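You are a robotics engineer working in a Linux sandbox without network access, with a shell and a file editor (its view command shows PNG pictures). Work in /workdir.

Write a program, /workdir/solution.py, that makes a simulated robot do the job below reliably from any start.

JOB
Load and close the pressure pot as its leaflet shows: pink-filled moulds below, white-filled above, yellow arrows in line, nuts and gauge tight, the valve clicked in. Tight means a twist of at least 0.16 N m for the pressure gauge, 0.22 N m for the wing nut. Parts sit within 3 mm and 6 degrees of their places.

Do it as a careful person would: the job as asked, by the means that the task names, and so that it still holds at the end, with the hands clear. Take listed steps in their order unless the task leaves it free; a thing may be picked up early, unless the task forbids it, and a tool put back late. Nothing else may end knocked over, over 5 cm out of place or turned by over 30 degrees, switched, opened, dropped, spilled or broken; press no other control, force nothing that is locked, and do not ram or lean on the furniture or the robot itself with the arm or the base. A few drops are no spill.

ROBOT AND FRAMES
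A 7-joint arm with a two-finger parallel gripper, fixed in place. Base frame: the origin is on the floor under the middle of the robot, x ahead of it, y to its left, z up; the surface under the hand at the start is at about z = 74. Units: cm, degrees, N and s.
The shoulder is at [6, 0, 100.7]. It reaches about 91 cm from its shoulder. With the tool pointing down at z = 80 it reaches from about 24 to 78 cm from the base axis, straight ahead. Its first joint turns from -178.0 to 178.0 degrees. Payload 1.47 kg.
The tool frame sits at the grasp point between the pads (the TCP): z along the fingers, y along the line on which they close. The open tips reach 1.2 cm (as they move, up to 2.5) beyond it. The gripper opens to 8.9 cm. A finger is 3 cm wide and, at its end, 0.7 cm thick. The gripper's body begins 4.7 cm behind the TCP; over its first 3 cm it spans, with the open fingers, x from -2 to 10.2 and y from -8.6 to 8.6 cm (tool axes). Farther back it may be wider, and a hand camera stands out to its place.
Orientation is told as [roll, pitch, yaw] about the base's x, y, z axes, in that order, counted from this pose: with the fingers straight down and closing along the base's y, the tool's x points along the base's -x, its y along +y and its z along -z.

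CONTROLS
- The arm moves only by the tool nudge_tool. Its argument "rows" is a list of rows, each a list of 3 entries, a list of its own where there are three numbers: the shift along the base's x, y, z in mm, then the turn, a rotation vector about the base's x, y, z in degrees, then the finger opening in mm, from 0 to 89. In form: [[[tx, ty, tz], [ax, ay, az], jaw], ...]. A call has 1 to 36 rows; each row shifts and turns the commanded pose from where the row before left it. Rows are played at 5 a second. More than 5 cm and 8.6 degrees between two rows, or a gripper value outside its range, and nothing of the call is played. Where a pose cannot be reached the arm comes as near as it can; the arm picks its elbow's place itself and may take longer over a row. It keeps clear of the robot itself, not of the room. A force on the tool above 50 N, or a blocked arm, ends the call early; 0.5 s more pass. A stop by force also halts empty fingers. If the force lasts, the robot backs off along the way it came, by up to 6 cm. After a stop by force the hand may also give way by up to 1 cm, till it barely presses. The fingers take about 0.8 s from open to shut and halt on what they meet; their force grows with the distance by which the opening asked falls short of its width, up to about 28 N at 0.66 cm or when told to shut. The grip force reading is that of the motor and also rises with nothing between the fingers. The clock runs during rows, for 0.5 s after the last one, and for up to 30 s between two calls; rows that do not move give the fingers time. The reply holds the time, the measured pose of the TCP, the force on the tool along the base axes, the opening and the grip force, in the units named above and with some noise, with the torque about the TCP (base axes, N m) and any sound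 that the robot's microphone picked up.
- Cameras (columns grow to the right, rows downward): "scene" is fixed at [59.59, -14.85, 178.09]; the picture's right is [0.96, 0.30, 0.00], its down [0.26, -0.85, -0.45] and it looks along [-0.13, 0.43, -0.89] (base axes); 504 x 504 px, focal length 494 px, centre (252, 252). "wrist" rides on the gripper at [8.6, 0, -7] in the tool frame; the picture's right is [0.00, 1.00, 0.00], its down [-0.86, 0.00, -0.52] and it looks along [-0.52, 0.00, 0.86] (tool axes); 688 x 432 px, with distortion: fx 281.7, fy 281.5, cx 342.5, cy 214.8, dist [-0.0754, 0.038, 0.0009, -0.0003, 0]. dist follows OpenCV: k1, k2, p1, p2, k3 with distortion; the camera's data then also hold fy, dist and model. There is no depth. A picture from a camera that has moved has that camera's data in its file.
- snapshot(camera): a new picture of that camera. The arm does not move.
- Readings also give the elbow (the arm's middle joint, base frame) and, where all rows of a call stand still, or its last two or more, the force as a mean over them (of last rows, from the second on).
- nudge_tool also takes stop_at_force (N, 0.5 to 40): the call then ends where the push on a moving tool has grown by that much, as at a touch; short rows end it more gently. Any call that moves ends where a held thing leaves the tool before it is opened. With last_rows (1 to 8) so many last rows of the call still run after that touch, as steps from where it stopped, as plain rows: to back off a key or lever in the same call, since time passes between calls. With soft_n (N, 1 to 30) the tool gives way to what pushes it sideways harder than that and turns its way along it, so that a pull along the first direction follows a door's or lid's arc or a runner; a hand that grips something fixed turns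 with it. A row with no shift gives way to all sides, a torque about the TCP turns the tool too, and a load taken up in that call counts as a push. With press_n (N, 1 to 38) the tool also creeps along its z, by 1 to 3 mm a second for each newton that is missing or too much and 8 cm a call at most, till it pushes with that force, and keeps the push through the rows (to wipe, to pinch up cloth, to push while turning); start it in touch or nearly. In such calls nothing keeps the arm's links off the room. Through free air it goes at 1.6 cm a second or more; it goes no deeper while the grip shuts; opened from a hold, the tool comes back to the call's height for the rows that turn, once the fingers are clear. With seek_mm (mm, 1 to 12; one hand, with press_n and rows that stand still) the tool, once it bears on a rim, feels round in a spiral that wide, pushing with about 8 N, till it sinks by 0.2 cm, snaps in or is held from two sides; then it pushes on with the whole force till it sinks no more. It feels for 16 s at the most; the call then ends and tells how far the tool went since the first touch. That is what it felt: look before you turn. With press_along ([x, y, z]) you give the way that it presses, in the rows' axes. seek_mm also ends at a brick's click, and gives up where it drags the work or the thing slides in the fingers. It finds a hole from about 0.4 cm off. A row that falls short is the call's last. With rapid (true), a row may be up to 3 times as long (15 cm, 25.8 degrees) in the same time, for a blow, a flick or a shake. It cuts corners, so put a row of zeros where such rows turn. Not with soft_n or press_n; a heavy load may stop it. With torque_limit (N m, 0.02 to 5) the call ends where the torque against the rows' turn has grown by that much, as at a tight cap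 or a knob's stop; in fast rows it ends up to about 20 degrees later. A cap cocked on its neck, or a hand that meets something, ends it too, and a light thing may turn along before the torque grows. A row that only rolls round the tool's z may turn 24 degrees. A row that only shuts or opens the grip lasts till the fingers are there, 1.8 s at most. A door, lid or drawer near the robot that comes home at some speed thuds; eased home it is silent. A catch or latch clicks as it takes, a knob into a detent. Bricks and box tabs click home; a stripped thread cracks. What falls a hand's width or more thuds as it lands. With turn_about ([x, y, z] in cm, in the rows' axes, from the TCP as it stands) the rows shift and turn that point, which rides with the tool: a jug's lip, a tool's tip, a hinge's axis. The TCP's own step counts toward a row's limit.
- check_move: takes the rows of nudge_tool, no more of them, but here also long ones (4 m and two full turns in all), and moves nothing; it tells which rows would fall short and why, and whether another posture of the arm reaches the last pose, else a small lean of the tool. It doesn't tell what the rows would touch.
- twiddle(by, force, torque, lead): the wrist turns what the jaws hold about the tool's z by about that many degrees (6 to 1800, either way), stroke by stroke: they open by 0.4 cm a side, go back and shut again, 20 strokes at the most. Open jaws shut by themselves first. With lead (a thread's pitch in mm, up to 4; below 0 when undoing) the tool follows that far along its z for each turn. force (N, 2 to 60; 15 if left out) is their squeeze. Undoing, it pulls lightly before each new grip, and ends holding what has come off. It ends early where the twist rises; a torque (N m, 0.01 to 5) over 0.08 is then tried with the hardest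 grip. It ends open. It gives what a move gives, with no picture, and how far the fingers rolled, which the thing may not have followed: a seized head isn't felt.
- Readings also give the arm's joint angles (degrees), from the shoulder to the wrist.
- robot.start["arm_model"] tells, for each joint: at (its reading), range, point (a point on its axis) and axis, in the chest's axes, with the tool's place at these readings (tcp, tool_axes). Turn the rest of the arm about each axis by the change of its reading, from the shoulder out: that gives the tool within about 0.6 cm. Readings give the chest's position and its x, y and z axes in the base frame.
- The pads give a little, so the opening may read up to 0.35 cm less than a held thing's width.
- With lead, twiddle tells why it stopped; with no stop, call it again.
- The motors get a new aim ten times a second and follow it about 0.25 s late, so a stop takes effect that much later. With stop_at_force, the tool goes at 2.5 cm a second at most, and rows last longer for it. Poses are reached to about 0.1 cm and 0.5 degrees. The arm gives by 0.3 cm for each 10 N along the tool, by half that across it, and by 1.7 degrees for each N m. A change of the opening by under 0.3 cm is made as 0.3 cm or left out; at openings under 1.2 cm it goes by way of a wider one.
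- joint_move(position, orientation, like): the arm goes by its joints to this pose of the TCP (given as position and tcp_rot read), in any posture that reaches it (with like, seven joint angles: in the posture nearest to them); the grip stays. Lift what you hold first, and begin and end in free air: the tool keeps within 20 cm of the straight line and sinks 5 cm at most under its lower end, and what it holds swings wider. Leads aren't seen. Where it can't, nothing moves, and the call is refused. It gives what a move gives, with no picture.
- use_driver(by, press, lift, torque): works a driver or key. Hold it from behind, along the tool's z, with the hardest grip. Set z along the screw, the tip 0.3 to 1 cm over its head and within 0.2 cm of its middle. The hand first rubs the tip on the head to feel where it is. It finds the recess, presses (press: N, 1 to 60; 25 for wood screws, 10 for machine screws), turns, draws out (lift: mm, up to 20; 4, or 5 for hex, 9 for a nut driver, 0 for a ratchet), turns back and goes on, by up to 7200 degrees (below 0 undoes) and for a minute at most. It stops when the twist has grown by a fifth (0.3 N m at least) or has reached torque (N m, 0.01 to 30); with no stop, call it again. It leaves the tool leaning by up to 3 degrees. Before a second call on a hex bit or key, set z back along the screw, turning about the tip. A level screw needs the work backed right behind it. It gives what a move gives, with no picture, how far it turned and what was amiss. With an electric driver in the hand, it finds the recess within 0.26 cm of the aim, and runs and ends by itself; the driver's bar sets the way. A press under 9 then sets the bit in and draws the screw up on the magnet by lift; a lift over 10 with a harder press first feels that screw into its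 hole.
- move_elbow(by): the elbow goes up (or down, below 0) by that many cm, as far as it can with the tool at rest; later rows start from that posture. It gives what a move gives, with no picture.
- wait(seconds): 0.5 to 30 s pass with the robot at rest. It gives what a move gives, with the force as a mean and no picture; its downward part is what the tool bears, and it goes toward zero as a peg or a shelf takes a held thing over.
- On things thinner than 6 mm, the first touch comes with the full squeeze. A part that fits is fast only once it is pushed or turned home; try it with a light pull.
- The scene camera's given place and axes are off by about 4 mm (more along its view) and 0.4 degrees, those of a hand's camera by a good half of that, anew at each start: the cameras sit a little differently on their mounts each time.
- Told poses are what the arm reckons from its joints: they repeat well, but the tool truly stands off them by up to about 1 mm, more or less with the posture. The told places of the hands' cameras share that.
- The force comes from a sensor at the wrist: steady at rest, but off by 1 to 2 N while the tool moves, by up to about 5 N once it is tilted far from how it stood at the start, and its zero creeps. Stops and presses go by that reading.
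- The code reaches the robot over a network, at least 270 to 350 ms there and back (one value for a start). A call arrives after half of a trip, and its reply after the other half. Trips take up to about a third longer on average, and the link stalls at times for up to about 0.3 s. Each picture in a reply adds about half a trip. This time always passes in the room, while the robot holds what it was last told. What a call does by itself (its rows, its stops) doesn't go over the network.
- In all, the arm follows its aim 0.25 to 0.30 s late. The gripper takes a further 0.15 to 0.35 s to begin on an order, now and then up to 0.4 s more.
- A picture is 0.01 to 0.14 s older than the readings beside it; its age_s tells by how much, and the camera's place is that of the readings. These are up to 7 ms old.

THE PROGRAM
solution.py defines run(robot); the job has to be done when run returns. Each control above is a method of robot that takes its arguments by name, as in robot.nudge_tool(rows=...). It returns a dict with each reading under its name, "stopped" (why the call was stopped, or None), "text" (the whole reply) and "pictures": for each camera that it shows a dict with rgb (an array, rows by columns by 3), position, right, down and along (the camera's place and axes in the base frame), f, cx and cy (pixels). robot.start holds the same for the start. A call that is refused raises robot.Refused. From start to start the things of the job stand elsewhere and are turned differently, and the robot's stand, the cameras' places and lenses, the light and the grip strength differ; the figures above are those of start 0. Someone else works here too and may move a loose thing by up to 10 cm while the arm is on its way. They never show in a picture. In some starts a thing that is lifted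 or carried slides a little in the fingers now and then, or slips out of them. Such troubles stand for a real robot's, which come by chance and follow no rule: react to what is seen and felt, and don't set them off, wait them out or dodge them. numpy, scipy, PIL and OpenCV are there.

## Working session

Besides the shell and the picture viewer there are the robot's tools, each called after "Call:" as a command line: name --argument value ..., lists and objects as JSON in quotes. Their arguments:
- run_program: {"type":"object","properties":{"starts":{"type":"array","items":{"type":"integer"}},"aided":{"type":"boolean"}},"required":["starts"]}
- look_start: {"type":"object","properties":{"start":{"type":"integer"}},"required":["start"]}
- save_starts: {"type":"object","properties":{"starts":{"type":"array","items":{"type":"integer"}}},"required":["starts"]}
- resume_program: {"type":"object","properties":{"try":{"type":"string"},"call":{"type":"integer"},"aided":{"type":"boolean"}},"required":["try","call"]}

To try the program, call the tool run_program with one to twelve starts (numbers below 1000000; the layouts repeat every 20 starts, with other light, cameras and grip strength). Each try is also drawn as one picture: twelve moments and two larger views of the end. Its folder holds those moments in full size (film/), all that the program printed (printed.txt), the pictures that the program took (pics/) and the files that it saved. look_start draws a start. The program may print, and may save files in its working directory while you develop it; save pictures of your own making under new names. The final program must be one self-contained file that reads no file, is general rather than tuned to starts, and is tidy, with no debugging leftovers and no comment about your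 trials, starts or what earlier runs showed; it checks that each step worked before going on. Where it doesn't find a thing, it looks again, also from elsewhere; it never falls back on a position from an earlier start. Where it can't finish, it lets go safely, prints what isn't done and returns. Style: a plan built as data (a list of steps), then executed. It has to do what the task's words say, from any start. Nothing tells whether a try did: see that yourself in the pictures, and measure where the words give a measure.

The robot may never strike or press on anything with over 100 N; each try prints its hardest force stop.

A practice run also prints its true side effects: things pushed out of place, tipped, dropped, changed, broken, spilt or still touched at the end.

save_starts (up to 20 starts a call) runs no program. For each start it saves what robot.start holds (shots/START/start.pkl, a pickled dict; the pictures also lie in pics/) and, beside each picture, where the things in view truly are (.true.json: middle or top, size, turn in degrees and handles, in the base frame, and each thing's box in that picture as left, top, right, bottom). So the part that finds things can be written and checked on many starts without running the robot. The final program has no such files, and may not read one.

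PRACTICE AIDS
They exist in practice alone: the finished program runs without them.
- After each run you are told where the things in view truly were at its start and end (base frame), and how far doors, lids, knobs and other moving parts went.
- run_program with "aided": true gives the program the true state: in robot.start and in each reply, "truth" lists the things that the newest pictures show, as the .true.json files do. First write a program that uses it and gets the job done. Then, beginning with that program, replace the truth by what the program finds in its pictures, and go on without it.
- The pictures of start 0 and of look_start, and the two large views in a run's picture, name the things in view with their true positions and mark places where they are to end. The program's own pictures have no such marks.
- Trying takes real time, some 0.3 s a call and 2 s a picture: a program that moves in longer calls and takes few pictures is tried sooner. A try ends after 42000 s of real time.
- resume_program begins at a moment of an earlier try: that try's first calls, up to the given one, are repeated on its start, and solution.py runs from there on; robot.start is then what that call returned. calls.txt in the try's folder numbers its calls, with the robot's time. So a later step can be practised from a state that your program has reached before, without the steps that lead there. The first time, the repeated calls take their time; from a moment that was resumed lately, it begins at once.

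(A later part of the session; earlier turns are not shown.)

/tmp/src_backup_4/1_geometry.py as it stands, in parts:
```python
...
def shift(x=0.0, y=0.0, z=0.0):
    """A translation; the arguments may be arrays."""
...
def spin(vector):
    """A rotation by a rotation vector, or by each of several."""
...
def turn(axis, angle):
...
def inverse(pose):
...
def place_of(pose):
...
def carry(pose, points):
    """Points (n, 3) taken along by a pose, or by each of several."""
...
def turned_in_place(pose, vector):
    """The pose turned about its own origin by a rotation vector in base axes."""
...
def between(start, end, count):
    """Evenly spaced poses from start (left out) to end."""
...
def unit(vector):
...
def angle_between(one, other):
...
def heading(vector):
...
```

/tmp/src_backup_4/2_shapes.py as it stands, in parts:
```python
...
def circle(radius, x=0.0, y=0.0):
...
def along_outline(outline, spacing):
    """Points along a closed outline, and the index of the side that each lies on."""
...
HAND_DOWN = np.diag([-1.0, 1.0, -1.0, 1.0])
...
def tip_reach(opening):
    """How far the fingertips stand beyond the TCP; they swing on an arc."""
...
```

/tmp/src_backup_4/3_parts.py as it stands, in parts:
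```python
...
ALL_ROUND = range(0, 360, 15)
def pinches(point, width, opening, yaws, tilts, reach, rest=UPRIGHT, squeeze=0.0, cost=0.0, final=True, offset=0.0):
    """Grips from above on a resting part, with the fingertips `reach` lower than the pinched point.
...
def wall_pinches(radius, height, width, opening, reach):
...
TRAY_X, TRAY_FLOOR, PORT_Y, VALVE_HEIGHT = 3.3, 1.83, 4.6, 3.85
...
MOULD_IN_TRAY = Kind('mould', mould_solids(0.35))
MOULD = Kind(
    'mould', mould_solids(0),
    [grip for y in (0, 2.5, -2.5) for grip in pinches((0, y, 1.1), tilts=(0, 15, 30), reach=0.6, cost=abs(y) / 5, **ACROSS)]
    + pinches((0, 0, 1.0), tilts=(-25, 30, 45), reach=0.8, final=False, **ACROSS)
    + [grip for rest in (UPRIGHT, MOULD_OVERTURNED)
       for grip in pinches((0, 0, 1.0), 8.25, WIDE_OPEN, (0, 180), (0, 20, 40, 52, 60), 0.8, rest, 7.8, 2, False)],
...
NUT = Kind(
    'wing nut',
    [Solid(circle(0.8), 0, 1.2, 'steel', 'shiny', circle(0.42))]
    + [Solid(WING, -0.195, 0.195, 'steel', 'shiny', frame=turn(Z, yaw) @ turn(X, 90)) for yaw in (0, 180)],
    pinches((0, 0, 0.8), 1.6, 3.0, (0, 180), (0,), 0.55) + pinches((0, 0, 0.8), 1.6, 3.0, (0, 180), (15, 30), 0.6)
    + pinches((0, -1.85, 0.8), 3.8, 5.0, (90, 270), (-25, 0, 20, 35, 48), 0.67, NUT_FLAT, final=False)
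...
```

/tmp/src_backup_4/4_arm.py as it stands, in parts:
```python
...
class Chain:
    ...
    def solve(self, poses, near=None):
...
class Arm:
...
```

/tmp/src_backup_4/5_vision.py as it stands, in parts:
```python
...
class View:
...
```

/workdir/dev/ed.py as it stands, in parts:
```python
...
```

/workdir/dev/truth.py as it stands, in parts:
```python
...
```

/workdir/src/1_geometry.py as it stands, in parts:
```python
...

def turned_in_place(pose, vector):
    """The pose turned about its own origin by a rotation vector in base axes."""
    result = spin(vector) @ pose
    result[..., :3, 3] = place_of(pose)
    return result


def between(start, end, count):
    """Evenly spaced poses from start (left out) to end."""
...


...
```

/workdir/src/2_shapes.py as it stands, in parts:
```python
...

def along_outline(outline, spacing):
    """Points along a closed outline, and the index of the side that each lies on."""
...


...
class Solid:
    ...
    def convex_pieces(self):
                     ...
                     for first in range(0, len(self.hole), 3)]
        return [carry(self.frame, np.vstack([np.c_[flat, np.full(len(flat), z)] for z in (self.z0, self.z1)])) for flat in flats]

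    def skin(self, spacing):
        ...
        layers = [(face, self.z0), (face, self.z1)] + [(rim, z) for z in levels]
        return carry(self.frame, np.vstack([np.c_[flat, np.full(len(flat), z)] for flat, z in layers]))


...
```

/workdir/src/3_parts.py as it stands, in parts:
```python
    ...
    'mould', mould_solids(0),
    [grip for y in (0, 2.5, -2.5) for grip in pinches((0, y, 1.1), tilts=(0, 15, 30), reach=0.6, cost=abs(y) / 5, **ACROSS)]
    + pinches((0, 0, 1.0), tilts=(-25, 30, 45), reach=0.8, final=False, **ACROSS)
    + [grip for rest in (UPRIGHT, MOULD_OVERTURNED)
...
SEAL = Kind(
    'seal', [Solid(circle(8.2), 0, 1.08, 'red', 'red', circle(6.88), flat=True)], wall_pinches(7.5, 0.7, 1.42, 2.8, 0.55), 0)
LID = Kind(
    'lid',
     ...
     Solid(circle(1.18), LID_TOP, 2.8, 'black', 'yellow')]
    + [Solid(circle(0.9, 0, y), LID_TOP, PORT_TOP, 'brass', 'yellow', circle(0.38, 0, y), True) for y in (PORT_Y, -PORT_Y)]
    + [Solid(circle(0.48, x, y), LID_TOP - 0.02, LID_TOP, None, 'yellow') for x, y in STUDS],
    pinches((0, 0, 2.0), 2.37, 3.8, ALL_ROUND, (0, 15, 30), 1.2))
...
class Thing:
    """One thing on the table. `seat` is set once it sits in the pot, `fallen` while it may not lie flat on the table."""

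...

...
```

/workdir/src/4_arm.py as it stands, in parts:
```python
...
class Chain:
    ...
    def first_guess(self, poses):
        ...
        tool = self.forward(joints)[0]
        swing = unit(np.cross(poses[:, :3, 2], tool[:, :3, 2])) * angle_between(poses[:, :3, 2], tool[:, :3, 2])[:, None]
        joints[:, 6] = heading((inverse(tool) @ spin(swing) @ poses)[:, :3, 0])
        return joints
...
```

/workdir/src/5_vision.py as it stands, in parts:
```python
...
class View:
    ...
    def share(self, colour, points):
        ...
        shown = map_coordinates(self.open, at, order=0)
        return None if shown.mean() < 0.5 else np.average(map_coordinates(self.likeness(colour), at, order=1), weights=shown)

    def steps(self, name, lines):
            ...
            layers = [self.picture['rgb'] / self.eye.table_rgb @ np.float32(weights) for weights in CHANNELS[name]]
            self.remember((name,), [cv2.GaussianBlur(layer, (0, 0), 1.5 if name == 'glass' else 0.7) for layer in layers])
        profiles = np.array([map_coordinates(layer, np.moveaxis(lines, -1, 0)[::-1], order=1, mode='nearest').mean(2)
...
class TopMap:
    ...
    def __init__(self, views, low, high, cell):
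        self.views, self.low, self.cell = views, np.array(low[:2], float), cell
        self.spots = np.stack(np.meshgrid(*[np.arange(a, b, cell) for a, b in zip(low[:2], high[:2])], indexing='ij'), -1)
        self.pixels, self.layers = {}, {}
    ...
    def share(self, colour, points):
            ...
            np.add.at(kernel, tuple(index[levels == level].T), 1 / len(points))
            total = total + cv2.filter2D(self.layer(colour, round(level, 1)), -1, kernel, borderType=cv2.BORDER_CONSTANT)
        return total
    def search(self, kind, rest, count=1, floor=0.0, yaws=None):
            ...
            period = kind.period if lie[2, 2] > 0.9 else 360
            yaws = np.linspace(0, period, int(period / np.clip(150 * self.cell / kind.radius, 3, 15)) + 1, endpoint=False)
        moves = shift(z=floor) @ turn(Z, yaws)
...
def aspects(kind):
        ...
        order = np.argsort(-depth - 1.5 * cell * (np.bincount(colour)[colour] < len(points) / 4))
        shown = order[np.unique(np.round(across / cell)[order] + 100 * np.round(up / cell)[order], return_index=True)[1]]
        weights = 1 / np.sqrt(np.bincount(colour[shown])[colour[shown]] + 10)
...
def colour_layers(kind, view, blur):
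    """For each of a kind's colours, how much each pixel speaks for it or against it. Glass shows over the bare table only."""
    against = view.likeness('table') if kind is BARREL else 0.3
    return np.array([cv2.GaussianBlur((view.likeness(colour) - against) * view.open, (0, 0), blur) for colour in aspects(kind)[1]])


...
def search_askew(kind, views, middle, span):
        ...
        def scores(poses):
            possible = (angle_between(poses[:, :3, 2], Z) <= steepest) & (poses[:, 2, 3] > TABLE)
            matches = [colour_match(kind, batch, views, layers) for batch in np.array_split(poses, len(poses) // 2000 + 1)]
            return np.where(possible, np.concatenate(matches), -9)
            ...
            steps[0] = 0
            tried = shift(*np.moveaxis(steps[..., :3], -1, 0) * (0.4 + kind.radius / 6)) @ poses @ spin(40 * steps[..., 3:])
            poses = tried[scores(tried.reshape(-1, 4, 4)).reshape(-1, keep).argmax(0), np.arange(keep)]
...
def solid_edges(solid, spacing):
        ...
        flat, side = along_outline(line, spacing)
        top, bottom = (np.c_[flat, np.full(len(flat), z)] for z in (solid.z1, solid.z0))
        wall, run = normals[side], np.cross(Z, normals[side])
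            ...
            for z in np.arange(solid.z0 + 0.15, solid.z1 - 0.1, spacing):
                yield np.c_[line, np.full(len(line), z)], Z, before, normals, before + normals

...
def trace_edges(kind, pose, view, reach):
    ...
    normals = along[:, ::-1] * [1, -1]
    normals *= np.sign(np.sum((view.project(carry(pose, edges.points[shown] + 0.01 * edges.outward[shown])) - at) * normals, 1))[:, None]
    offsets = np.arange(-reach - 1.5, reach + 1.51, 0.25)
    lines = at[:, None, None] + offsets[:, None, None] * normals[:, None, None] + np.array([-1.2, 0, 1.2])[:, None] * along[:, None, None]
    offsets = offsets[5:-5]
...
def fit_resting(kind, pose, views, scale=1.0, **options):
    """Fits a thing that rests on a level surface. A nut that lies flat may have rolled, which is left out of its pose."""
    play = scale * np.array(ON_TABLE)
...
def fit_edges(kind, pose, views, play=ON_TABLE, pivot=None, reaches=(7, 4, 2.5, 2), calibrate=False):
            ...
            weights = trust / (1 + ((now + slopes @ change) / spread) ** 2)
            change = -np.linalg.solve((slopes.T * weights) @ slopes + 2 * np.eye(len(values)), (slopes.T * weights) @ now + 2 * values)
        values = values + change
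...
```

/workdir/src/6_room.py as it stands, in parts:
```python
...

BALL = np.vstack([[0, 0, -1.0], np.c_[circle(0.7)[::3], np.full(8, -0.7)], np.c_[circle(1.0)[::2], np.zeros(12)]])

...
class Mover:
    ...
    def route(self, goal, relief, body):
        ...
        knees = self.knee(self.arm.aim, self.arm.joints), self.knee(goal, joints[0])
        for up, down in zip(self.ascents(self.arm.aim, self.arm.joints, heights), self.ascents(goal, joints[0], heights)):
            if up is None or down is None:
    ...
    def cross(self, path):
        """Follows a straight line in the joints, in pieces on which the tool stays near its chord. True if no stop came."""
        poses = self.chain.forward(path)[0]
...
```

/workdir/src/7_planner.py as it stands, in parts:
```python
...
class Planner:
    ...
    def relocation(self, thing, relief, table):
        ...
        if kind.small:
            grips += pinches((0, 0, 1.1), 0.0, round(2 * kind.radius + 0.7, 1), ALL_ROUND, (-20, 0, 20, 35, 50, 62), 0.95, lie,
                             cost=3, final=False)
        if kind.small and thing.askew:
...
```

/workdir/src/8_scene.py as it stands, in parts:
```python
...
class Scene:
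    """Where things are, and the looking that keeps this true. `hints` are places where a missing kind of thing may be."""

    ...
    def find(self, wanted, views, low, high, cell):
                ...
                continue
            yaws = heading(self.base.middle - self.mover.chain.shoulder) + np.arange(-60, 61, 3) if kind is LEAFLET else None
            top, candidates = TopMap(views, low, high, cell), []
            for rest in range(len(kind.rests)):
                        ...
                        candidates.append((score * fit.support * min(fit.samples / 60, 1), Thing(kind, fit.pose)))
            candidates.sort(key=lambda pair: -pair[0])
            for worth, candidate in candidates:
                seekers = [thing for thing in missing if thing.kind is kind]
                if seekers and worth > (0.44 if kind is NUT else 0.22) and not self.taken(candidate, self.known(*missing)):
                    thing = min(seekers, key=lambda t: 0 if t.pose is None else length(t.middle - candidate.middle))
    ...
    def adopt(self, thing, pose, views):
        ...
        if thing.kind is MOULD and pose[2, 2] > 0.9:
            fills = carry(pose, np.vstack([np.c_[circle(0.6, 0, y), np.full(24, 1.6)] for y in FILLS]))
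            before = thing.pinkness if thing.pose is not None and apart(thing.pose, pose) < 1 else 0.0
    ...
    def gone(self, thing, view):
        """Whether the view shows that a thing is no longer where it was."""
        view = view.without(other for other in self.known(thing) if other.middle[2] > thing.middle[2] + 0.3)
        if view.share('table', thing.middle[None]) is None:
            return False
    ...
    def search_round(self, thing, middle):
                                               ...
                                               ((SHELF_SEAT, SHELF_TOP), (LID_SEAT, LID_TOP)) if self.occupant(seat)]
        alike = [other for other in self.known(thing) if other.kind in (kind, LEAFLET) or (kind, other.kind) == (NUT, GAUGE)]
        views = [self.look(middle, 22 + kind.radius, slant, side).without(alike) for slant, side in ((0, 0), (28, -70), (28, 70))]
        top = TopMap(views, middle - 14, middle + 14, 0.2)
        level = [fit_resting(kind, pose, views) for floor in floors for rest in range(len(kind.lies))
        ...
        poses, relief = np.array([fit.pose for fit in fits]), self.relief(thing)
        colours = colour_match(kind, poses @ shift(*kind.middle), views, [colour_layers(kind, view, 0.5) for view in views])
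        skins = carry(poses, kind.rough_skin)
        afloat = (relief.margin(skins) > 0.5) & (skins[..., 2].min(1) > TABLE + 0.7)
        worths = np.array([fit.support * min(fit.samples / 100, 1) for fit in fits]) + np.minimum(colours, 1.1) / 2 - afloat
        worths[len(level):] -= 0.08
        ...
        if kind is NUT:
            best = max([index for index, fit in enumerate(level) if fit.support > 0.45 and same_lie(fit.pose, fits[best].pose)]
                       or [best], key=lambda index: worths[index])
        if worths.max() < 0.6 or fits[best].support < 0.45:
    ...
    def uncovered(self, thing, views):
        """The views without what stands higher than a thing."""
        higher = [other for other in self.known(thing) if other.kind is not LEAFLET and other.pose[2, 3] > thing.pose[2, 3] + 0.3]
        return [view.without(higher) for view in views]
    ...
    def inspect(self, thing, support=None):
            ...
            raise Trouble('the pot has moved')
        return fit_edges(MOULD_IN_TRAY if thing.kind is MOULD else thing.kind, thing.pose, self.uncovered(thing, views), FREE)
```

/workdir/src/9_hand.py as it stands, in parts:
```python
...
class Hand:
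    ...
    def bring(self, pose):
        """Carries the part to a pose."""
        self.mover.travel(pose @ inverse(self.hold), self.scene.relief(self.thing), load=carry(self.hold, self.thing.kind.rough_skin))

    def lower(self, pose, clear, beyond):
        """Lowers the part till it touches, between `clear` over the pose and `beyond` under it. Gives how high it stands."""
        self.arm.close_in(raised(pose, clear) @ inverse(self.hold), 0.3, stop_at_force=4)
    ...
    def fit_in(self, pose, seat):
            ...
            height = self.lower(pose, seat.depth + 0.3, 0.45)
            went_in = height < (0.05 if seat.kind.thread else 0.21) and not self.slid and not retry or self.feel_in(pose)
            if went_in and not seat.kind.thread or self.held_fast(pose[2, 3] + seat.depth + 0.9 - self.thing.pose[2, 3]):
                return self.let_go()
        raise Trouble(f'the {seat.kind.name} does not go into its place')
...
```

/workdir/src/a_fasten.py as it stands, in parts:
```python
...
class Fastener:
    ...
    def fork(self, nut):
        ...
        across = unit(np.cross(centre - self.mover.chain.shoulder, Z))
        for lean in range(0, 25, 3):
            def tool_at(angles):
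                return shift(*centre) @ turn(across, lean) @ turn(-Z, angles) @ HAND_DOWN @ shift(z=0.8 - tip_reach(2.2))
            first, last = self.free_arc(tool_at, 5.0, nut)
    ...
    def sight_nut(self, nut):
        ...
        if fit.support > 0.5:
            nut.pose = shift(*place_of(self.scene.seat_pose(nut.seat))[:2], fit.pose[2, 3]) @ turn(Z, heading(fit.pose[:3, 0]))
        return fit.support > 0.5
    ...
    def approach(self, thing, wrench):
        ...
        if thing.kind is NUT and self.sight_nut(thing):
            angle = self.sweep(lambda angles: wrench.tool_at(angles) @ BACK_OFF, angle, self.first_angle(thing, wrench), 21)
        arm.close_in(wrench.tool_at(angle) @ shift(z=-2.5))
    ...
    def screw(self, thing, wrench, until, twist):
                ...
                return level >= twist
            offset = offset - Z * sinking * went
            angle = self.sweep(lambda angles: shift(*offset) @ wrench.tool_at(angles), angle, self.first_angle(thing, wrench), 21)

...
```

```bash
cd /workdir && python3 - <<'E'
exec(open('dev/ed.py').read())
between_('1_geometry','def turned_in_place','def between(','')
s=open('dev/x_drop.py').read(); open('dev/x_drop.py','w').write("\ndef turned_in_place(pose, vector):\n    result = spin(vector) @ pose\n    result[..., :3, 3] = place_of(pose)\n    return result\n"+s)
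sub('2_shapes',"""        return [carry(self.frame, np.vstack([np.c_[flat, np.full(len(flat), z)] for z in (self.z0, self.z1)])) for flat in flats]""",
"""        return [carry(self.frame, np.vstack([at_height(flat, z) for z in (self.z0, self.z1)])) for flat in flats]""")
sub('2_shapes',"np.vstack([np.c_[flat, np.full(len(flat), z)] for flat, z in layers])","np.vstack([at_height(flat, z) for flat, z in layers])")
sub('2_shapes',"def along_outline(","def at_height(points, z):\n    return np.c_[points, np.full(len(points), z)]\n\n\ndef along_outline(")
sub('5_vision',"top, bottom = (np.c_[flat, np.full(len(flat), z)] for z in (solid.z1, solid.z0))","top, bottom = at_height(flat, solid.z1), at_height(flat, solid.z0)")
sub('5_vision',"yield np.c_[line, np.full(len(line), z)], Z","yield at_height(line, z), Z")
sub('8_scene',"np.c_[circle(0.6, 0, y), np.full(24, 1.6)]","at_height(circle(0.6, 0, y), 1.6)")
sub('6_room',"np.c_[circle(0.7)[::3], np.full(8, -0.7)], np.c_[circle(1.0)[::2], np.zeros(12)]","at_height(circle(0.7)[::3], -0.7), at_height(circle(1.0)[::2], 0.0)")
sub('3_parts',"[grip for y in (0, 2.5, -2.5) for grip in pinches((0, y, 1.1)","[grip for y in (0, 2.5, -2.5)\n     for grip in pinches((0, y, 1.1)")
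sub('3_parts',"flat=True)], wall_pinches(7.5, 0.7","flat=True)],\n    wall_pinches(7.5, 0.7")
sub('3_parts',"circle(0.38, 0, y), True) for y in (PORT_Y","circle(0.38, 0, y), True)\n       for y in (PORT_Y")
sub('3_parts','"""One thing on the table. `seat` is set once it sits in the pot, `fallen` while it may not lie flat on the table."""','"""One thing. `seat` is set once it sits in the pot, `fallen` while it may not lie flat on the table."""')
sub('4_arm',"        swing = unit(np.cross(poses[:, :3, 2], tool[:, :3, 2])) * angle_between(poses[:, :3, 2], tool[:, :3, 2])[:, None]\n",
"        wanted, given = poses[:, :3, 2], tool[:, :3, 2]\n        swing = unit(np.cross(wanted, given)) * angle_between(wanted, given)[:, None]\n")
sub('5_vision',"        return None if shown.mean() < 0.5 else np.average(map_coordinates(self.likeness(colour), at, order=1), weights=shown)",
"        if shown.mean() < 0.5:\n            return None\n        return np.average(map_coordinates(self.likeness(colour), at, order=1), weights=shown)")
sub('5_vision',"            self.remember((name,), [cv2.GaussianBlur(layer, (0, 0), 1.5 if name == 'glass' else 0.7) for layer in layers])",
"            blur = 1.5 if name == 'glass' else 0.7\n            self.remember((name,), [cv2.GaussianBlur(layer, (0, 0), blur) for layer in layers])")
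sub('5_vision',"        self.spots = np.stack(np.meshgrid(*[np.arange(a, b, cell) for a, b in zip(low[:2], high[:2])], indexing='ij'), -1)",
"        axes = [np.arange(a, b, cell) for a, b in zip(low[:2], high[:2])]\n        self.spots = np.stack(np.meshgrid(*axes, indexing='ij'), -1)")
sub('5_vision',"            total = total + cv2.filter2D(self.layer(colour, round(level, 1)), -1, kernel, borderType=cv2.BORDER_CONSTANT)",
"            layer = self.layer(colour, round(level, 1))\n            total = total + cv2.filter2D(layer, -1, kernel, borderType=cv2.BORDER_CONSTANT)")
sub('5_vision',"            yaws = np.linspace(0, period, int(period / np.clip(150 * self.cell / kind.radius, 3, 15)) + 1, endpoint=False)",
"            step = np.clip(150 * self.cell / kind.radius, 3, 15)\n            yaws = np.linspace(0, period, int(period / step) + 1, endpoint=False)")
sub('5_vision',"        shown = order[np.unique(np.round(across / cell)[order] + 100 * np.round(up / cell)[order], return_index=True)[1]]",
"        cells = np.round(across / cell) + 100 * np.round(up / cell)\n        shown = order[np.unique(cells[order], return_index=True)[1]]")
sub('5_vision','''"""For each of a kind's colours, how much each pixel speaks for it or against it. Glass shows over the bare table only."""''','''"""For each of a kind's colours, how much each pixel speaks for or against it. Glass shows over bare table only."""''')
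sub('5_vision',"(0, 0), blur) for colour in aspects(kind)[1]])","(0, 0), blur)\n                     for colour in aspects(kind)[1]])")
sub('5_vision',"            matches = [colour_match(kind, batch, views, layers) for batch in np.array_split(poses, len(poses) // 2000 + 1)]",
"            batches = np.array_split(poses, len(poses) // 2000 + 1)\n            matches = [colour_match(kind, batch, views, layers) for batch in batches]")
sub('5_vision',"            tried = shift(*np.moveaxis(steps[..., :3], -1, 0) * (0.4 + kind.radius / 6)) @ poses @ spin(40 * steps[..., 3:])",
"            moves = shift(*np.moveaxis(steps[..., :3], -1, 0) * (0.4 + kind.radius / 6))\n            tried = moves @ poses @ spin(40 * steps[..., 3:])")
sub('5_vision',"    normals *= np.sign(np.sum((view.project(carry(pose, edges.points[shown] + 0.01 * edges.outward[shown])) - at) * normals, 1))[:, None]",
"    outward = view.project(carry(pose, edges.points[shown] + 0.01 * edges.outward[shown])) - at\n    normals *= np.sign(np.sum(outward * normals, 1))[:, None]")
sub('5_vision',"    lines = at[:, None, None] + offsets[:, None, None] * normals[:, None, None] + np.array([-1.2, 0, 1.2])[:, None] * along[:, None, None]",
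"    lines = (at[:, None, None] + offsets[:, None, None] * normals[:, None, None]\n             + np.array([-1.2, 0, 1.2])[:, None] * along[:, None, None])")
sub('5_vision','"""Fits a thing that rests on a level surface. A nut that lies flat may have rolled, which is left out of its pose."""','"""Fits a thing that rests on a level surface. A flat nut may have rolled, which is left out of its pose."""')
sub('5_vision',"            change = -np.linalg.solve((slopes.T * weights) @ slopes + 2 * np.eye(len(values)), (slopes.T * weights) @ now + 2 * values)",
"            weighted = slopes.T * weights\n            change = -np.linalg.solve(weighted @ slopes + 2 * np.eye(len(values)), weighted @ now + 2 * values)")
sub('6_room',"        for up, down in zip(self.ascents(self.arm.aim, self.arm.joints, heights), self.ascents(goal, joints[0], heights)):",
"        ups, downs = self.ascents(self.arm.aim, self.arm.joints, heights), self.ascents(goal, joints[0], heights)\n        for up, down in zip(ups, downs):")
sub('6_room','"""Follows a straight line in the joints, in pieces on which the tool stays near its chord. True if no stop came."""','"""Follows a line in the joints, in pieces on which the tool stays near its chord. True if no stop came."""')
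sub('7_planner',"""            grips += pinches((0, 0, 1.1), 0.0, round(2 * kind.radius + 0.7, 1), ALL_ROUND, (-20, 0, 20, 35, 50, 62), 0.95, lie,
                             cost=3, final=False)""","""            grips += pinches((0, 0, 1.1), 0.0, round(2 * kind.radius + 0.7, 1), ALL_ROUND, (-20, 0, 20, 35, 50, 62),
                             0.95, lie, cost=3, final=False)""")
sub('8_scene','"""Where things are, and the looking that keeps this true. `hints` are places where a missing kind of thing may be."""','"""Where things are, and the looking that keeps this true. `hints` are places where a missing kind may be."""')
sub('8_scene',"            yaws = heading(self.base.middle - self.mover.chain.shoulder) + np.arange(-60, 61, 3) if kind is LEAFLET else None\n",
"            yaws = None\n            if kind is LEAFLET:\n                yaws = heading(self.base.middle - self.mover.chain.shoulder) + np.arange(-60, 61, 3)\n")
sub('8_scene',"""            candidates.sort(key=lambda pair: -pair[0])
""","""            candidates.sort(key=lambda pair: -pair[0])
            enough = 0.44 if kind is NUT else 0.22
""")
sub('8_scene',"worth > (0.44 if kind is NUT else 0.22) and","worth > enough and")
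sub('8_scene',"for other in self.known(thing) if other.kind in (kind, LEAFLET) or","for other in self.known(thing)\n                 if other.kind in (kind, LEAFLET) or")
sub('8_scene',".without(alike) for slant, side in",".without(alike)\n                 for slant, side in")
sub('8_scene',"        colours = colour_match(kind, poses @ shift(*kind.middle), views, [colour_layers(kind, view, 0.5) for view in views])",
"        layers = [colour_layers(kind, view, 0.5) for view in views]\n        colours = np.minimum(colour_match(kind, poses @ shift(*kind.middle), views, layers), 1.1)")
sub('8_scene',"+ np.minimum(colours, 1.1) / 2 - afloat","+ colours / 2 - afloat")
sub('8_scene',"""            best = max([index for index, fit in enumerate(level) if fit.support > 0.45 and same_lie(fit.pose, fits[best].pose)]
                       or [best], key=lambda index: worths[index])""","""            twins = [i for i, fit in enumerate(level) if fit.support > 0.45 and same_lie(fit.pose, fits[best].pose)]
            best = max(twins or [best], key=lambda index: worths[index])""")
sub('8_scene',"for other in self.known(thing) if other.kind is not LEAFLET and other.pose","for other in self.known(thing)\n                  if other.kind is not LEAFLET and other.pose")
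sub('8_scene',"        return fit_edges(MOULD_IN_TRAY if thing.kind is MOULD else thing.kind, thing.pose,","        kind = MOULD_IN_TRAY if thing.kind is MOULD else thing.kind\n        return fit_edges(kind, thing.pose,")
sub('9_hand',"        self.mover.travel(pose @ inverse(self.hold), self.scene.relief(self.thing), load=carry(self.hold, self.thing.kind.rough_skin))",
"        load = carry(self.hold, self.thing.kind.rough_skin)\n        self.mover.travel(pose @ inverse(self.hold), self.scene.relief(self.thing), load=load)")
sub('9_hand','"""Lowers the part till it touches, between `clear` over the pose and `beyond` under it. Gives how high it stands."""','"""Lowers the part till it touches, between `clear` over the pose and `beyond` under it. Gives its height."""')
sub('9_hand',"""            went_in = height < (0.05 if seat.kind.thread else 0.21) and not self.slid and not retry or self.feel_in(pose)
            if went_in and not seat.kind.thread or self.held_fast(pose[2, 3] + seat.depth + 0.9 - self.thing.pose[2, 3]):
                return self.let_go()""","""            sure = height < (0.05 if seat.kind.thread else 0.21) and not self.slid and not retry
            went_in = sure or self.feel_in(pose)
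            way_out = pose[2, 3] + seat.depth + 0.9 - self.thing.pose[2, 3]
            if went_in and not seat.kind.thread or self.held_fast(way_out):
                return self.let_go()""")
sub('a_fasten',"""        for lean in range(0, 25, 3):
            def tool_at(angles):
                return shift(*centre) @ turn(across, lean) @ turn(-Z, angles) @ HAND_DOWN @ shift(z=0.8 - tip_reach(2.2))""","""        astride = HAND_DOWN @ shift(z=0.8 - tip_reach(2.2))
        for lean in range(0, 25, 3):
            def tool_at(angles):
                return shift(*centre) @ turn(across, lean) @ turn(-Z, angles) @ astride""")
sub('a_fasten',"            nut.pose = shift(*place_of(self.scene.seat_pose(nut.seat))[:2], fit.pose[2, 3]) @ turn(Z, heading(fit.pose[:3, 0]))",
"            x, y, _ = place_of(self.scene.seat_pose(nut.seat))\n            nut.pose = shift(x, y, fit.pose[2, 3]) @ turn(Z, heading(fit.pose[:3, 0]))")
sub('a_fasten',"            angle = self.sweep(lambda angles: wrench.tool_at(angles) @ BACK_OFF, angle, self.first_angle(thing, wrench), 21)",
"            seen = self.first_angle(thing, wrench)\n            angle = self.sweep(lambda angles: wrench.tool_at(angles) @ BACK_OFF, angle, seen, 21)")
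sub('a_fasten',"""            offset = offset - Z * sinking * went
            angle = self.sweep(lambda angles: shift(*offset) @ wrench.tool_at(angles), angle, self.first_angle(thing, wrench), 21)""",
"""            offset, restart = offset - Z * sinking * went, self.first_angle(thing, wrench)
            angle = self.sweep(lambda angles: shift(*offset) @ wrench.tool_at(angles), angle, restart, 21)""")
E
awk 'length>120{print FILENAME":"FNR":"$0}' src/*.py; python3 dev/build.py; (echo "STARTS=range(0,20,4)"; cat dev/plan.py) | dev/v
```

```text
0 6s m m s m m b s l w:0:62>28:15 w:20:62>28:0 w:0:62>28:0 w:20:62>28:0 v:53>38 g
4 4s m m s m m b s l w:62>28:0 w:62>28:0 w:62>28:0 w:62>28:0 v:53>38 g
8 5s m m s m m b s l w:62>28:0 w:0:62>28:15 w:62>28:0 w:0:62>28:15 v:20:52>38 g
12 5s m m s m m b s l w:0:62>28:0 w:0:62>28:0 w:0:62>28:0 w:0:62>28:0 v:53>38 g
16 5s m m s m m b s l w:62>28:0 w:0:62>28:15 w:0:62>28:0 w:0:62>28:0 v:53>38 g
```

Call:
run_program --starts '[608,629,650,671,692,713,734,755]' --aided false

```text
start 608: the program ran to its end; ended at 2455 s after 1260 calls; force stops 0; side effects: none; picture: runs/033_start608/film.png
truly, at the start (base frame, cm): pressure pot base middle [48.5, 47.0, 79.4], turned -128.0 degrees; pot shelf middle [19.5, 43.2, 76.9], turned 154.0 degrees; pink-filled mould middle [26.9, 28.9, 74.8], turned -44.0 degrees; pink-filled mould middle [46.0, 26.4, 74.8], turned 131.0 degrees; white-filled mould middle [37.0, 17.5, 74.8], turned 116.0 degrees; white-filled mould middle [38.0, 36.2, 74.8], turned -31.0 degrees; pot barrel middle [34.5, 63.6, 77.7], turned 134.0 degrees; pot seal middle [11.4, 70.9, 74.5], turned -106.0 degrees; pot lid middle [56.8, 9.1, 75.4], turned -35.0 degrees; pressure gauge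 middle [63.1, 34.8, 75.8], turned -27.0 degrees; air valve middle [75.7, 33.4, 75.1], turned -156.0 degrees; wing nut middle [70.0, 0.5, 74.8], turned -151.0 degrees; wing nut middle [70.8, 13.9, 74.8], turned 20.0 degrees; wing nut middle [79.1, 10.0, 74.8], turned -96.0 degrees; wing nut middle [68.4, -6.3, 74.8], turned 128.0 degrees; drilled block middle [61.2, 25.8, 74.9], turned -45.0 degrees
truly, at the end (base frame, cm): pressure pot base middle [48.5, 47.0, 79.4], turned -128.0 degrees; pot shelf middle [49.0, 46.6, 78.7], turned -128.0 degrees; pink-filled mould middle [46.3, 48.5, 76.6], turned -128.0 degrees; pot barrel middle [49.0, 46.6, 78.9], turned 125.0 degrees; pot seal middle [49.0, 46.7, 82.5], turned -129.0 degrees; pot lid middle [49.0, 46.7, 84.5], turned -128.0 degrees; pressure gauge middle [51.9, 50.3, 86.0], turned -83.0 degrees; air valve middle [46.2, 43.1, 86.0], turned -43.0 degrees; wing nut middle [48.7, 36.9, 84.8], turned 142.0 degrees; wing nut middle [39.6, 44.1, 84.8], turned 168.0 degrees; wing nut middle [58.4, 49.1, 84.8], turned -99.0 degrees; wing nut middle [49.3, 56.3, 84.8], turned -132.0 degrees; pressure pot leaflet middle [62.1, 65.7, 87.3], turned -49.0 degrees; drilled block middle [61.2, 25.8, 74.9], turned -45.0 degrees
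The pressure pot is loaded and closed. ['11:stopped in row 5: the held thing left the tool; the commande', '11:the wing nut slipped out', '11:stopped in row 5: the held thing left the tool; the commande', '11:the wing nut slipped out']

start 629: the program ran to its end; ended at 2585 s after 1256 calls; force stops 0; side effects: none; picture: runs/033_start629/film.png
truly, at the start (base frame, cm): pressure pot base middle [46.3, 39.2, 79.4], turned -45.0 degrees; pot shelf middle [21.1, 44.1, 76.9], turned -45.0 degrees; pink-filled mould middle [27.8, 28.2, 74.8], turned 145.0 degrees; pink-filled mould middle [40.7, 25.2, 74.8], turned -49.0 degrees; white-filled mould middle [33.2, 19.8, 74.8], turned 47.0 degrees; white-filled mould middle [33.6, 32.4, 74.8], turned -42.0 degrees; pot barrel middle [34.7, 55.2, 77.7], turned 50.0 degrees; pot seal middle [5.8, 65.4, 74.5], turned -26.0 degrees; pot lid middle [50.5, 11.1, 75.4], turned -45.0 degrees; pressure gauge middle [66.0, 32.0, 75.8], turned 135.0 degrees; air valve middle [49.9, 52.3, 75.1], turned 171.0 degrees; wing nut middle [68.7, 16.3, 74.8], turned -24.0 degrees; wing nut middle [78.5, 12.9, 74.8], turned -77.0 degrees; wing nut middle [62.7, -3.7, 74.8], turned 61.0 degrees; wing nut middle [84.7, 30.3, 74.8], turned -8.0 degrees; drilled block middle [61.2, 25.8, 74.9], turned -45.0 degrees
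truly, at the end (base frame, cm): pressure pot base middle [46.3, 39.2, 79.4], turned -45.0 degrees; pot shelf middle [46.7, 39.6, 78.7], turned -45.0 degrees; pink-filled mould middle [44.4, 37.2, 76.6], turned 136.0 degrees; pot barrel middle [46.8, 39.7, 78.9], turned -12.0 degrees; pot seal middle [46.8, 39.7, 82.5], turned -162.0 degrees; pot lid middle [46.8, 39.6, 84.5], turned -45.0 degrees; pressure gauge middle [43.6, 42.9, 86.1], turned -146.0 degrees; air valve middle [50.1, 36.4, 85.9], turned 108.0 degrees; wing nut middle [48.1, 30.0, 84.8], turned 160.0 degrees; wing nut middle [56.3, 38.2, 84.8], turned -104.0 degrees; wing nut middle [37.1, 41.1, 84.8], turned -120.0 degrees; wing nut middle [45.3, 49.2, 84.8], turned 14.0 degrees; pressure pot leaflet middle [68.8, 53.3, 87.3], turned -44.0 degrees; drilled block middle [61.2, 25.8, 74.9], turned -45.0 degrees
The pressure pot is loaded and closed. []

start 650: the program ran to its end; ended at 1321 s after 633 calls; force stops 0; side effects: none; picture: runs/033_start650/film.png
truly, at the start (base frame, cm): pressure pot base middle [42.5, 45.5, 79.4], turned -45.0 degrees; pot shelf middle [16.1, 44.1, 76.9], turned -56.0 degrees; pink-filled mould middle [23.8, 32.2, 74.8], turned -33.0 degrees; pink-filled mould middle [36.7, 30.5, 74.8], turned -64.0 degrees; white-filled mould middle [35.3, 20.7, 74.8], turned -46.0 degrees; white-filled mould middle [28.7, 37.2, 74.8], turned -40.0 degrees; pot barrel middle [29.7, 58.7, 77.7], turned 45.0 degrees; pot seal middle [2.9, 63.7, 74.5], turned -106.0 degrees; pot lid middle [52.4, 13.9, 75.4], turned 148.0 degrees; pressure gauge middle [65.5, 20.8, 75.8], turned 159.0 degrees; air valve middle [53.4, 37.6, 75.1], turned -62.0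 degrees; wing nut middle [74.1, 4.8, 74.8], turned 118.0 degrees; wing nut middle [68.3, 33.7, 74.8], turned 39.0 degrees; wing nut middle [77.4, 13.1, 74.8], turned 43.0 degrees; wing nut middle [59.9, 41.2, 74.8], turned -76.0 degrees; drilled block middle [57.6, 29.3, 74.9], turned -45.0 degrees
truly, at the end (base frame, cm): pressure pot base middle [42.5, 45.5, 79.4], turned -45.0 degrees; pot shelf middle [43.0, 45.9, 78.7], turned 135.0 degrees; pink-filled mould middle [40.5, 43.6, 76.6], turned -45.0 degrees; pot barrel middle [43.0, 45.9, 78.9], turned 103.0 degrees; pot seal middle [43.0, 45.9, 82.5], turned -121.0 degrees; pot lid middle [42.9, 45.9, 84.5], turned -45.0 degrees; pressure gauge middle [65.5, 20.8, 75.8], turned 159.0 degrees; air valve middle [53.4, 37.6, 75.1], turned -62.0 degrees; wing nut middle [74.1, 4.8, 74.8], turned 118.0 degrees; wing nut middle [41.5, 55.5, 84.9], turned 33.0 degrees; wing nut middle [8.9, 60.0, 74.8], turned -101.0 degrees; wing nut middle [44.3, 36.3, 84.9], turned -162.0 degrees; pressure pot leaflet middle [61.6, 62.8, 87.3], turned -51.0 degrees; drilled block middle [57.6, 29.3, 74.9], turned -45.0 degrees
Stopped: it found no way there; nothing moved. Not done: put a wing nu []

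start 671: the program ran to its end; ended at 2512 s after 1213 calls; force stops 0; side effects: none; picture: runs/033_start671/film.png
truly, at the start (base frame, cm): pressure pot base middle [44.6, 44.1, 79.4], turned 22.0 degrees; pot shelf middle [14.4, 46.5, 76.9], turned -54.0 degrees; pink-filled mould middle [22.5, 30.2, 74.8], turned 140.0 degrees; pink-filled mould middle [36.5, 27.4, 74.8], turned -47.0 degrees; white-filled mould middle [33.0, 21.0, 74.8], turned -39.0 degrees; white-filled mould middle [27.8, 34.8, 74.8], turned -40.0 degrees; pot barrel middle [30.9, 60.9, 77.7], turned 45.0 degrees; pot seal middle [16.7, 78.5, 74.5], turned -160.0 degrees; pot lid middle [50.4, 14.8, 75.4], turned -43.0 degrees; pressure gauge middle [82.3, 31.3, 75.8], turned 38.0 degrees; air valve middle [60.6, 37.3, 75.1], turned 17.0 degrees; wing nut middle [62.1, -3.9, 74.8], turned 72.0 degrees; wing nut middle [71.8, 8.1, 74.8], turned -140.0 degrees; wing nut middle [70.6, 32.3, 74.8], turned -2.0 degrees; wing nut middle [66.4, 15.6, 74.8], turned 30.0 degrees
truly, at the end (base frame, cm): pressure pot base middle [44.7, 44.1, 79.4], turned 22.0 degrees; pot shelf middle [44.5, 44.7, 78.7], turned 22.0 degrees; pot barrel middle [44.5, 44.7, 78.9], turned -9.0 degrees; pot seal middle [44.4, 44.7, 82.5], turned -122.0 degrees; pot lid middle [44.5, 44.7, 84.5], turned 22.0 degrees; pressure gauge middle [40.2, 42.9, 86.1], turned 84.0 degrees; air valve middle [48.7, 46.4, 85.9], turned -67.0 degrees; wing nut middle [39.4, 36.3, 84.8], turned -69.0 degrees; wing nut middle [49.5, 52.9, 84.8], turned -75.0 degrees; wing nut middle [53.8, 42.2, 84.8], turned 72.0 degrees; wing nut middle [35.0, 47.1, 84.8], turned 9.0 degrees; pressure pot leaflet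 middle [60.4, 61.6, 87.3], turned -44.0 degrees; drilled block middle [57.6, 29.3, 74.9], turned -45.0 degrees
The pressure pot is loaded and closed. ['15:stopped in row 6: the held thing left the tool; the commande', '15:the wing nut slipped out']

start 692: the program ran to its end; ended at 2519 s after 1239 calls; force stops 0; side effects: none; picture: runs/033_start692/film.png
truly, at the start (base frame, cm): pressure pot base middle [40.0, 47.6, 79.4], turned -141.0 degrees; pot shelf middle [6.4, 47.5, 76.9], turned -42.0 degrees; pink-filled mould middle [15.1, 35.5, 74.8], turned -40.0 degrees; pink-filled mould middle [62.6, 30.2, 74.8], turned 169.0 degrees; white-filled mould middle [26.9, 22.3, 74.8], turned -120.0 degrees; white-filled mould middle [25.0, 39.5, 74.8], turned 45.0 degrees; pot barrel middle [24.1, 59.3, 77.7], turned 52.0 degrees; pot seal middle [6.5, 73.4, 74.5], turned 124.0 degrees; pot lid middle [45.3, 15.3, 75.4], turned -49.0 degrees; pressure gauge middle [52.2, 39.7, 75.8], turned 31.0 degrees; air valve middle [61.1, -4.5, 75.1], turned -125.0 degrees; wing nut middle [73.6, 21.1, 74.8], turned 177.0 degrees; wing nut middle [50.8, 2.1, 74.8], turned -116.0 degrees; wing nut middle [26.4, 31.3, 74.8], turned 121.0 degrees; wing nut middle [65.8, 20.3, 74.8], turned 142.0 degrees; drilled block middle [50.6, 29.3, 74.9], turned -45.0 degrees
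truly, at the end (base frame, cm): pressure pot base middle [40.0, 47.6, 79.4], turned -141.0 degrees; pot shelf middle [40.5, 47.2, 78.7], turned 39.0 degrees; pink-filled mould middle [42.5, 44.5, 76.6], turned -142.0 degrees; white-filled mould middle [42.4, 44.6, 79.6], turned 39.0 degrees; pot barrel middle [40.5, 47.2, 78.9], turned 59.0 degrees; pot seal middle [40.5, 47.2, 82.5], turned 12.0 degrees; pot lid middle [40.4, 47.1, 84.5], turned -141.0 degrees; pressure gauge middle [44.0, 50.0, 86.1], turned 153.0 degrees; air valve middle [36.8, 44.2, 85.9], turned 119.0 degrees; wing nut middle [42.9, 56.6, 84.8], turned 8.0 degrees; wing nut middle [38.0, 37.8, 84.8], turned -137.0 degrees; wing nut middle [30.7, 46.8, 84.8], turned 74.0 degrees; wing nut middle [50.1, 47.5, 84.8], turned 4.0 degrees; pressure pot leaflet middle [59.8, 60.5, 87.3], turned -45.0 degrees; drilled block middle [50.6, 29.3, 74.9], turned -45.0 degrees
The pressure pot is loaded and closed. []

start 713: the program ran to its end; ended at 2514 s after 1262 calls; force stops 0; side effects: none; picture: runs/033_start713/film.png
truly, at the start (base frame, cm): pressure pot base middle [52.3, 46.7, 79.4], turned -49.0 degrees; pot shelf middle [20.9, 44.9, 76.9], turned -44.0 degrees; pink-filled mould middle [29.4, 31.2, 74.8], turned -46.0 degrees; pink-filled mould middle [74.8, 35.0, 74.8], turned -65.0 degrees; white-filled mould middle [42.8, 31.2, 74.8], turned 39.0 degrees; white-filled mould middle [36.6, 37.6, 74.8], turned -32.0 degrees; pot barrel middle [36.4, 59.2, 77.7], turned 46.0 degrees; pot seal middle [21.8, 72.3, 74.5], turned 132.0 degrees; pot lid middle [53.6, 15.1, 75.4], turned -45.0 degrees; pressure gauge middle [57.5, 26.8, 76.1], turned 130.0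 degrees; air valve middle [73.5, 25.1, 75.1], turned -107.0 degrees; wing nut middle [66.3, -2.2, 74.8], turned -25.0 degrees; wing nut middle [64.1, 38.0, 74.8], turned -150.0 degrees; wing nut middle [77.0, 16.9, 74.8], turned -174.0 degrees; wing nut middle [69.0, 16.4, 74.8], turned 148.0 degrees
truly, at the end (base frame, cm): pressure pot base middle [52.3, 46.8, 79.4], turned -49.0 degrees; pot shelf middle [52.8, 47.2, 78.7], turned 131.0 degrees; pink-filled mould middle [50.3, 44.9, 76.6], turned 132.0 degrees; pot barrel middle [52.9, 47.2, 78.9], turned 115.0 degrees; pot seal middle [52.9, 47.2, 82.5], turned 95.0 degrees; pot lid middle [52.9, 47.2, 84.5], turned -49.0 degrees; pressure gauge middle [49.9, 50.7, 86.1], turned -172.0 degrees; air valve middle [55.9, 43.7, 85.9], turned -74.0 degrees; wing nut middle [43.3, 49.3, 84.8], turned 161.0 degrees; wing nut middle [53.5, 37.5, 84.8], turned -8.0 degrees; wing nut middle [62.3, 45.1, 84.8], turned 75.0 degrees; wing nut middle [52.0, 56.9, 84.8], turned 175.0 degrees; pressure pot leaflet middle [75.0, 58.1, 87.3], turned -50.0 degrees; drilled block middle [62.7, 28.8, 74.9], turned -52.0 degrees
The pressure pot is loaded and closed. []

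start 734: the program ran to its end; ended at 2452 s after 1204 calls; force stops 0; side effects: none; picture: runs/033_start734/film.png
truly, at the start (base frame, cm): pressure pot base middle [50.6, 42.9, 79.4], turned -39.0 degrees; pot shelf middle [27.8, 48.7, 76.9], turned -34.0 degrees; pink-filled mould middle [31.0, 30.3, 74.8], turned -42.0 degrees; pink-filled mould middle [43.4, 30.1, 74.8], turned -52.0 degrees; white-filled mould middle [41.0, 20.4, 74.8], turned -26.0 degrees; white-filled mould middle [35.8, 37.2, 74.8], turned -40.0 degrees; pot barrel middle [38.0, 62.9, 77.7], turned 44.0 degrees; pot seal middle [9.7, 66.7, 74.5], turned -168.0 degrees; pot lid middle [59.8, 15.6, 75.4], turned 138.0 degrees; pressure gauge middle [84.4, 17.6, 75.8], turned 47.0 degrees; air valve middle [76.7, 17.9, 75.1], turned -36.0 degrees; wing nut middle [67.2, -5.4, 74.8], turned -58.0 degrees; wing nut middle [49.1, 8.8, 74.8], turned 84.0 degrees; wing nut middle [78.2, 7.5, 74.8], turned 126.0 degrees; wing nut middle [69.2, 5.2, 74.8], turned 42.0 degrees
truly, at the end (base frame, cm): pressure pot base middle [50.6, 42.9, 79.4], turned -39.0 degrees; pot shelf middle [50.9, 43.4, 78.7], turned 141.0 degrees; pot barrel middle [51.0, 43.3, 78.9], turned -54.0 degrees; pot seal middle [51.1, 43.3, 82.5], turned -179.0 degrees; pot lid middle [51.0, 43.4, 84.5], turned -39.0 degrees; pressure gauge middle [47.4, 46.3, 86.1], turned -2.0 degrees; air valve middle [54.6, 40.5, 85.9], turned 152.0 degrees; wing nut middle [41.2, 43.8, 84.8], turned -134.0 degrees; wing nut middle [53.4, 34.0, 84.8], turned 113.0 degrees; wing nut middle [60.7, 43.0, 84.8], turned 69.0 degrees; wing nut middle [48.5, 52.8, 84.8], turned 155.0 degrees; pressure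 pot leaflet middle [74.5, 56.9, 87.3], turned -51.0 degrees; drilled block middle [64.7, 29.3, 74.9], turned -45.0 degrees
The pressure pot is loaded and closed. []

start 755: the program ran to its end; ended at 2551 s after 1175 calls; force stops 0; side effects: pot nut on the floor; picture: runs/033_start755/film.png
truly, at the start (base frame, cm): pressure pot base middle [50.0, 42.5, 79.4], turned -43.0 degrees; pot shelf middle [20.6, 45.5, 76.9], turned -106.0 degrees; pink-filled mould middle [32.8, 31.1, 74.8], turned -44.0 degrees; pink-filled mould middle [43.6, 29.0, 74.8], turned -38.0 degrees; white-filled mould middle [38.8, 22.5, 74.8], turned -60.0 degrees; white-filled mould middle [34.2, 38.1, 74.8], turned -40.0 degrees; pot barrel middle [34.1, 59.5, 77.7], turned 56.0 degrees; pot seal middle [12.1, 71.0, 74.5], turned 102.0 degrees; pot lid middle [53.6, 14.7, 75.4], turned -43.0 degrees; pressure gauge middle [70.5, 6.0, 75.8], turned 121.0 degrees; air valve middle [80.1, -0.2, 75.1], turned -175.0 degrees; wing nut middle [65.4, -2.0, 74.8], turned 143.0 degrees; wing nut middle [73.1, 30.9, 74.8], turned 153.0 degrees; wing nut middle [60.9, 4.5, 74.8], turned 33.0 degrees; wing nut middle [80.8, 9.0, 74.8], turned 89.0 degrees
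truly, at the end (base frame, cm): pressure pot base middle [50.0, 42.5, 79.4], turned -43.0 degrees; pot shelf middle [50.4, 42.9, 78.7], turned 137.0 degrees; pink-filled mould middle [48.1, 40.4, 76.6], turned 137.0 degrees; pot barrel middle [50.4, 42.8, 78.9], turned -47.0 degrees; pot seal middle [50.4, 42.8, 82.5], turned 86.0 degrees; pot lid middle [50.4, 42.9, 84.5], turned -43.0 degrees; pressure gauge middle [70.5, 6.0, 75.8], turned 121.0 degrees; air valve middle [80.1, -0.2, 75.1], turned -175.0 degrees; wing nut middle [52.1, 33.3, 84.9], turned 13.0 degrees; wing nut middle [48.7, 52.5, 84.9], turned 5.0 degrees; wing nut middle [60.1, 41.8, 84.9], turned 171.0 degrees; pressure pot leaflet middle [69.2, 59.7, 87.3], turned -58.0 degrees; drilled block middle [64.7, 29.3, 74.9], turned -45.0 degrees
Stopped: there is no way to take hold of the wing nut. Not done: put a ['3:the held thing left the tool; the commanded pose is now the ', '3:the mould slipped out', '15:the held thing left the tool; the commanded pose is now the ', '15:the wing nut slipped out', '17:stopped in row 4: the held thing left the tool; the commande', '17:the wing nut slipped out', '17:there is no way to take hold of the wing nut', '17:there is no way to take hold of the wing nut', '17:there is no way to take hold of the wing nut', '17:there is no way to take hold of the wing nut', '17:there is no way to take hold of the wing nut', '17:there is no way to take hold of the wing nut', '17:there is no way to take hold of the wing nut']
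```

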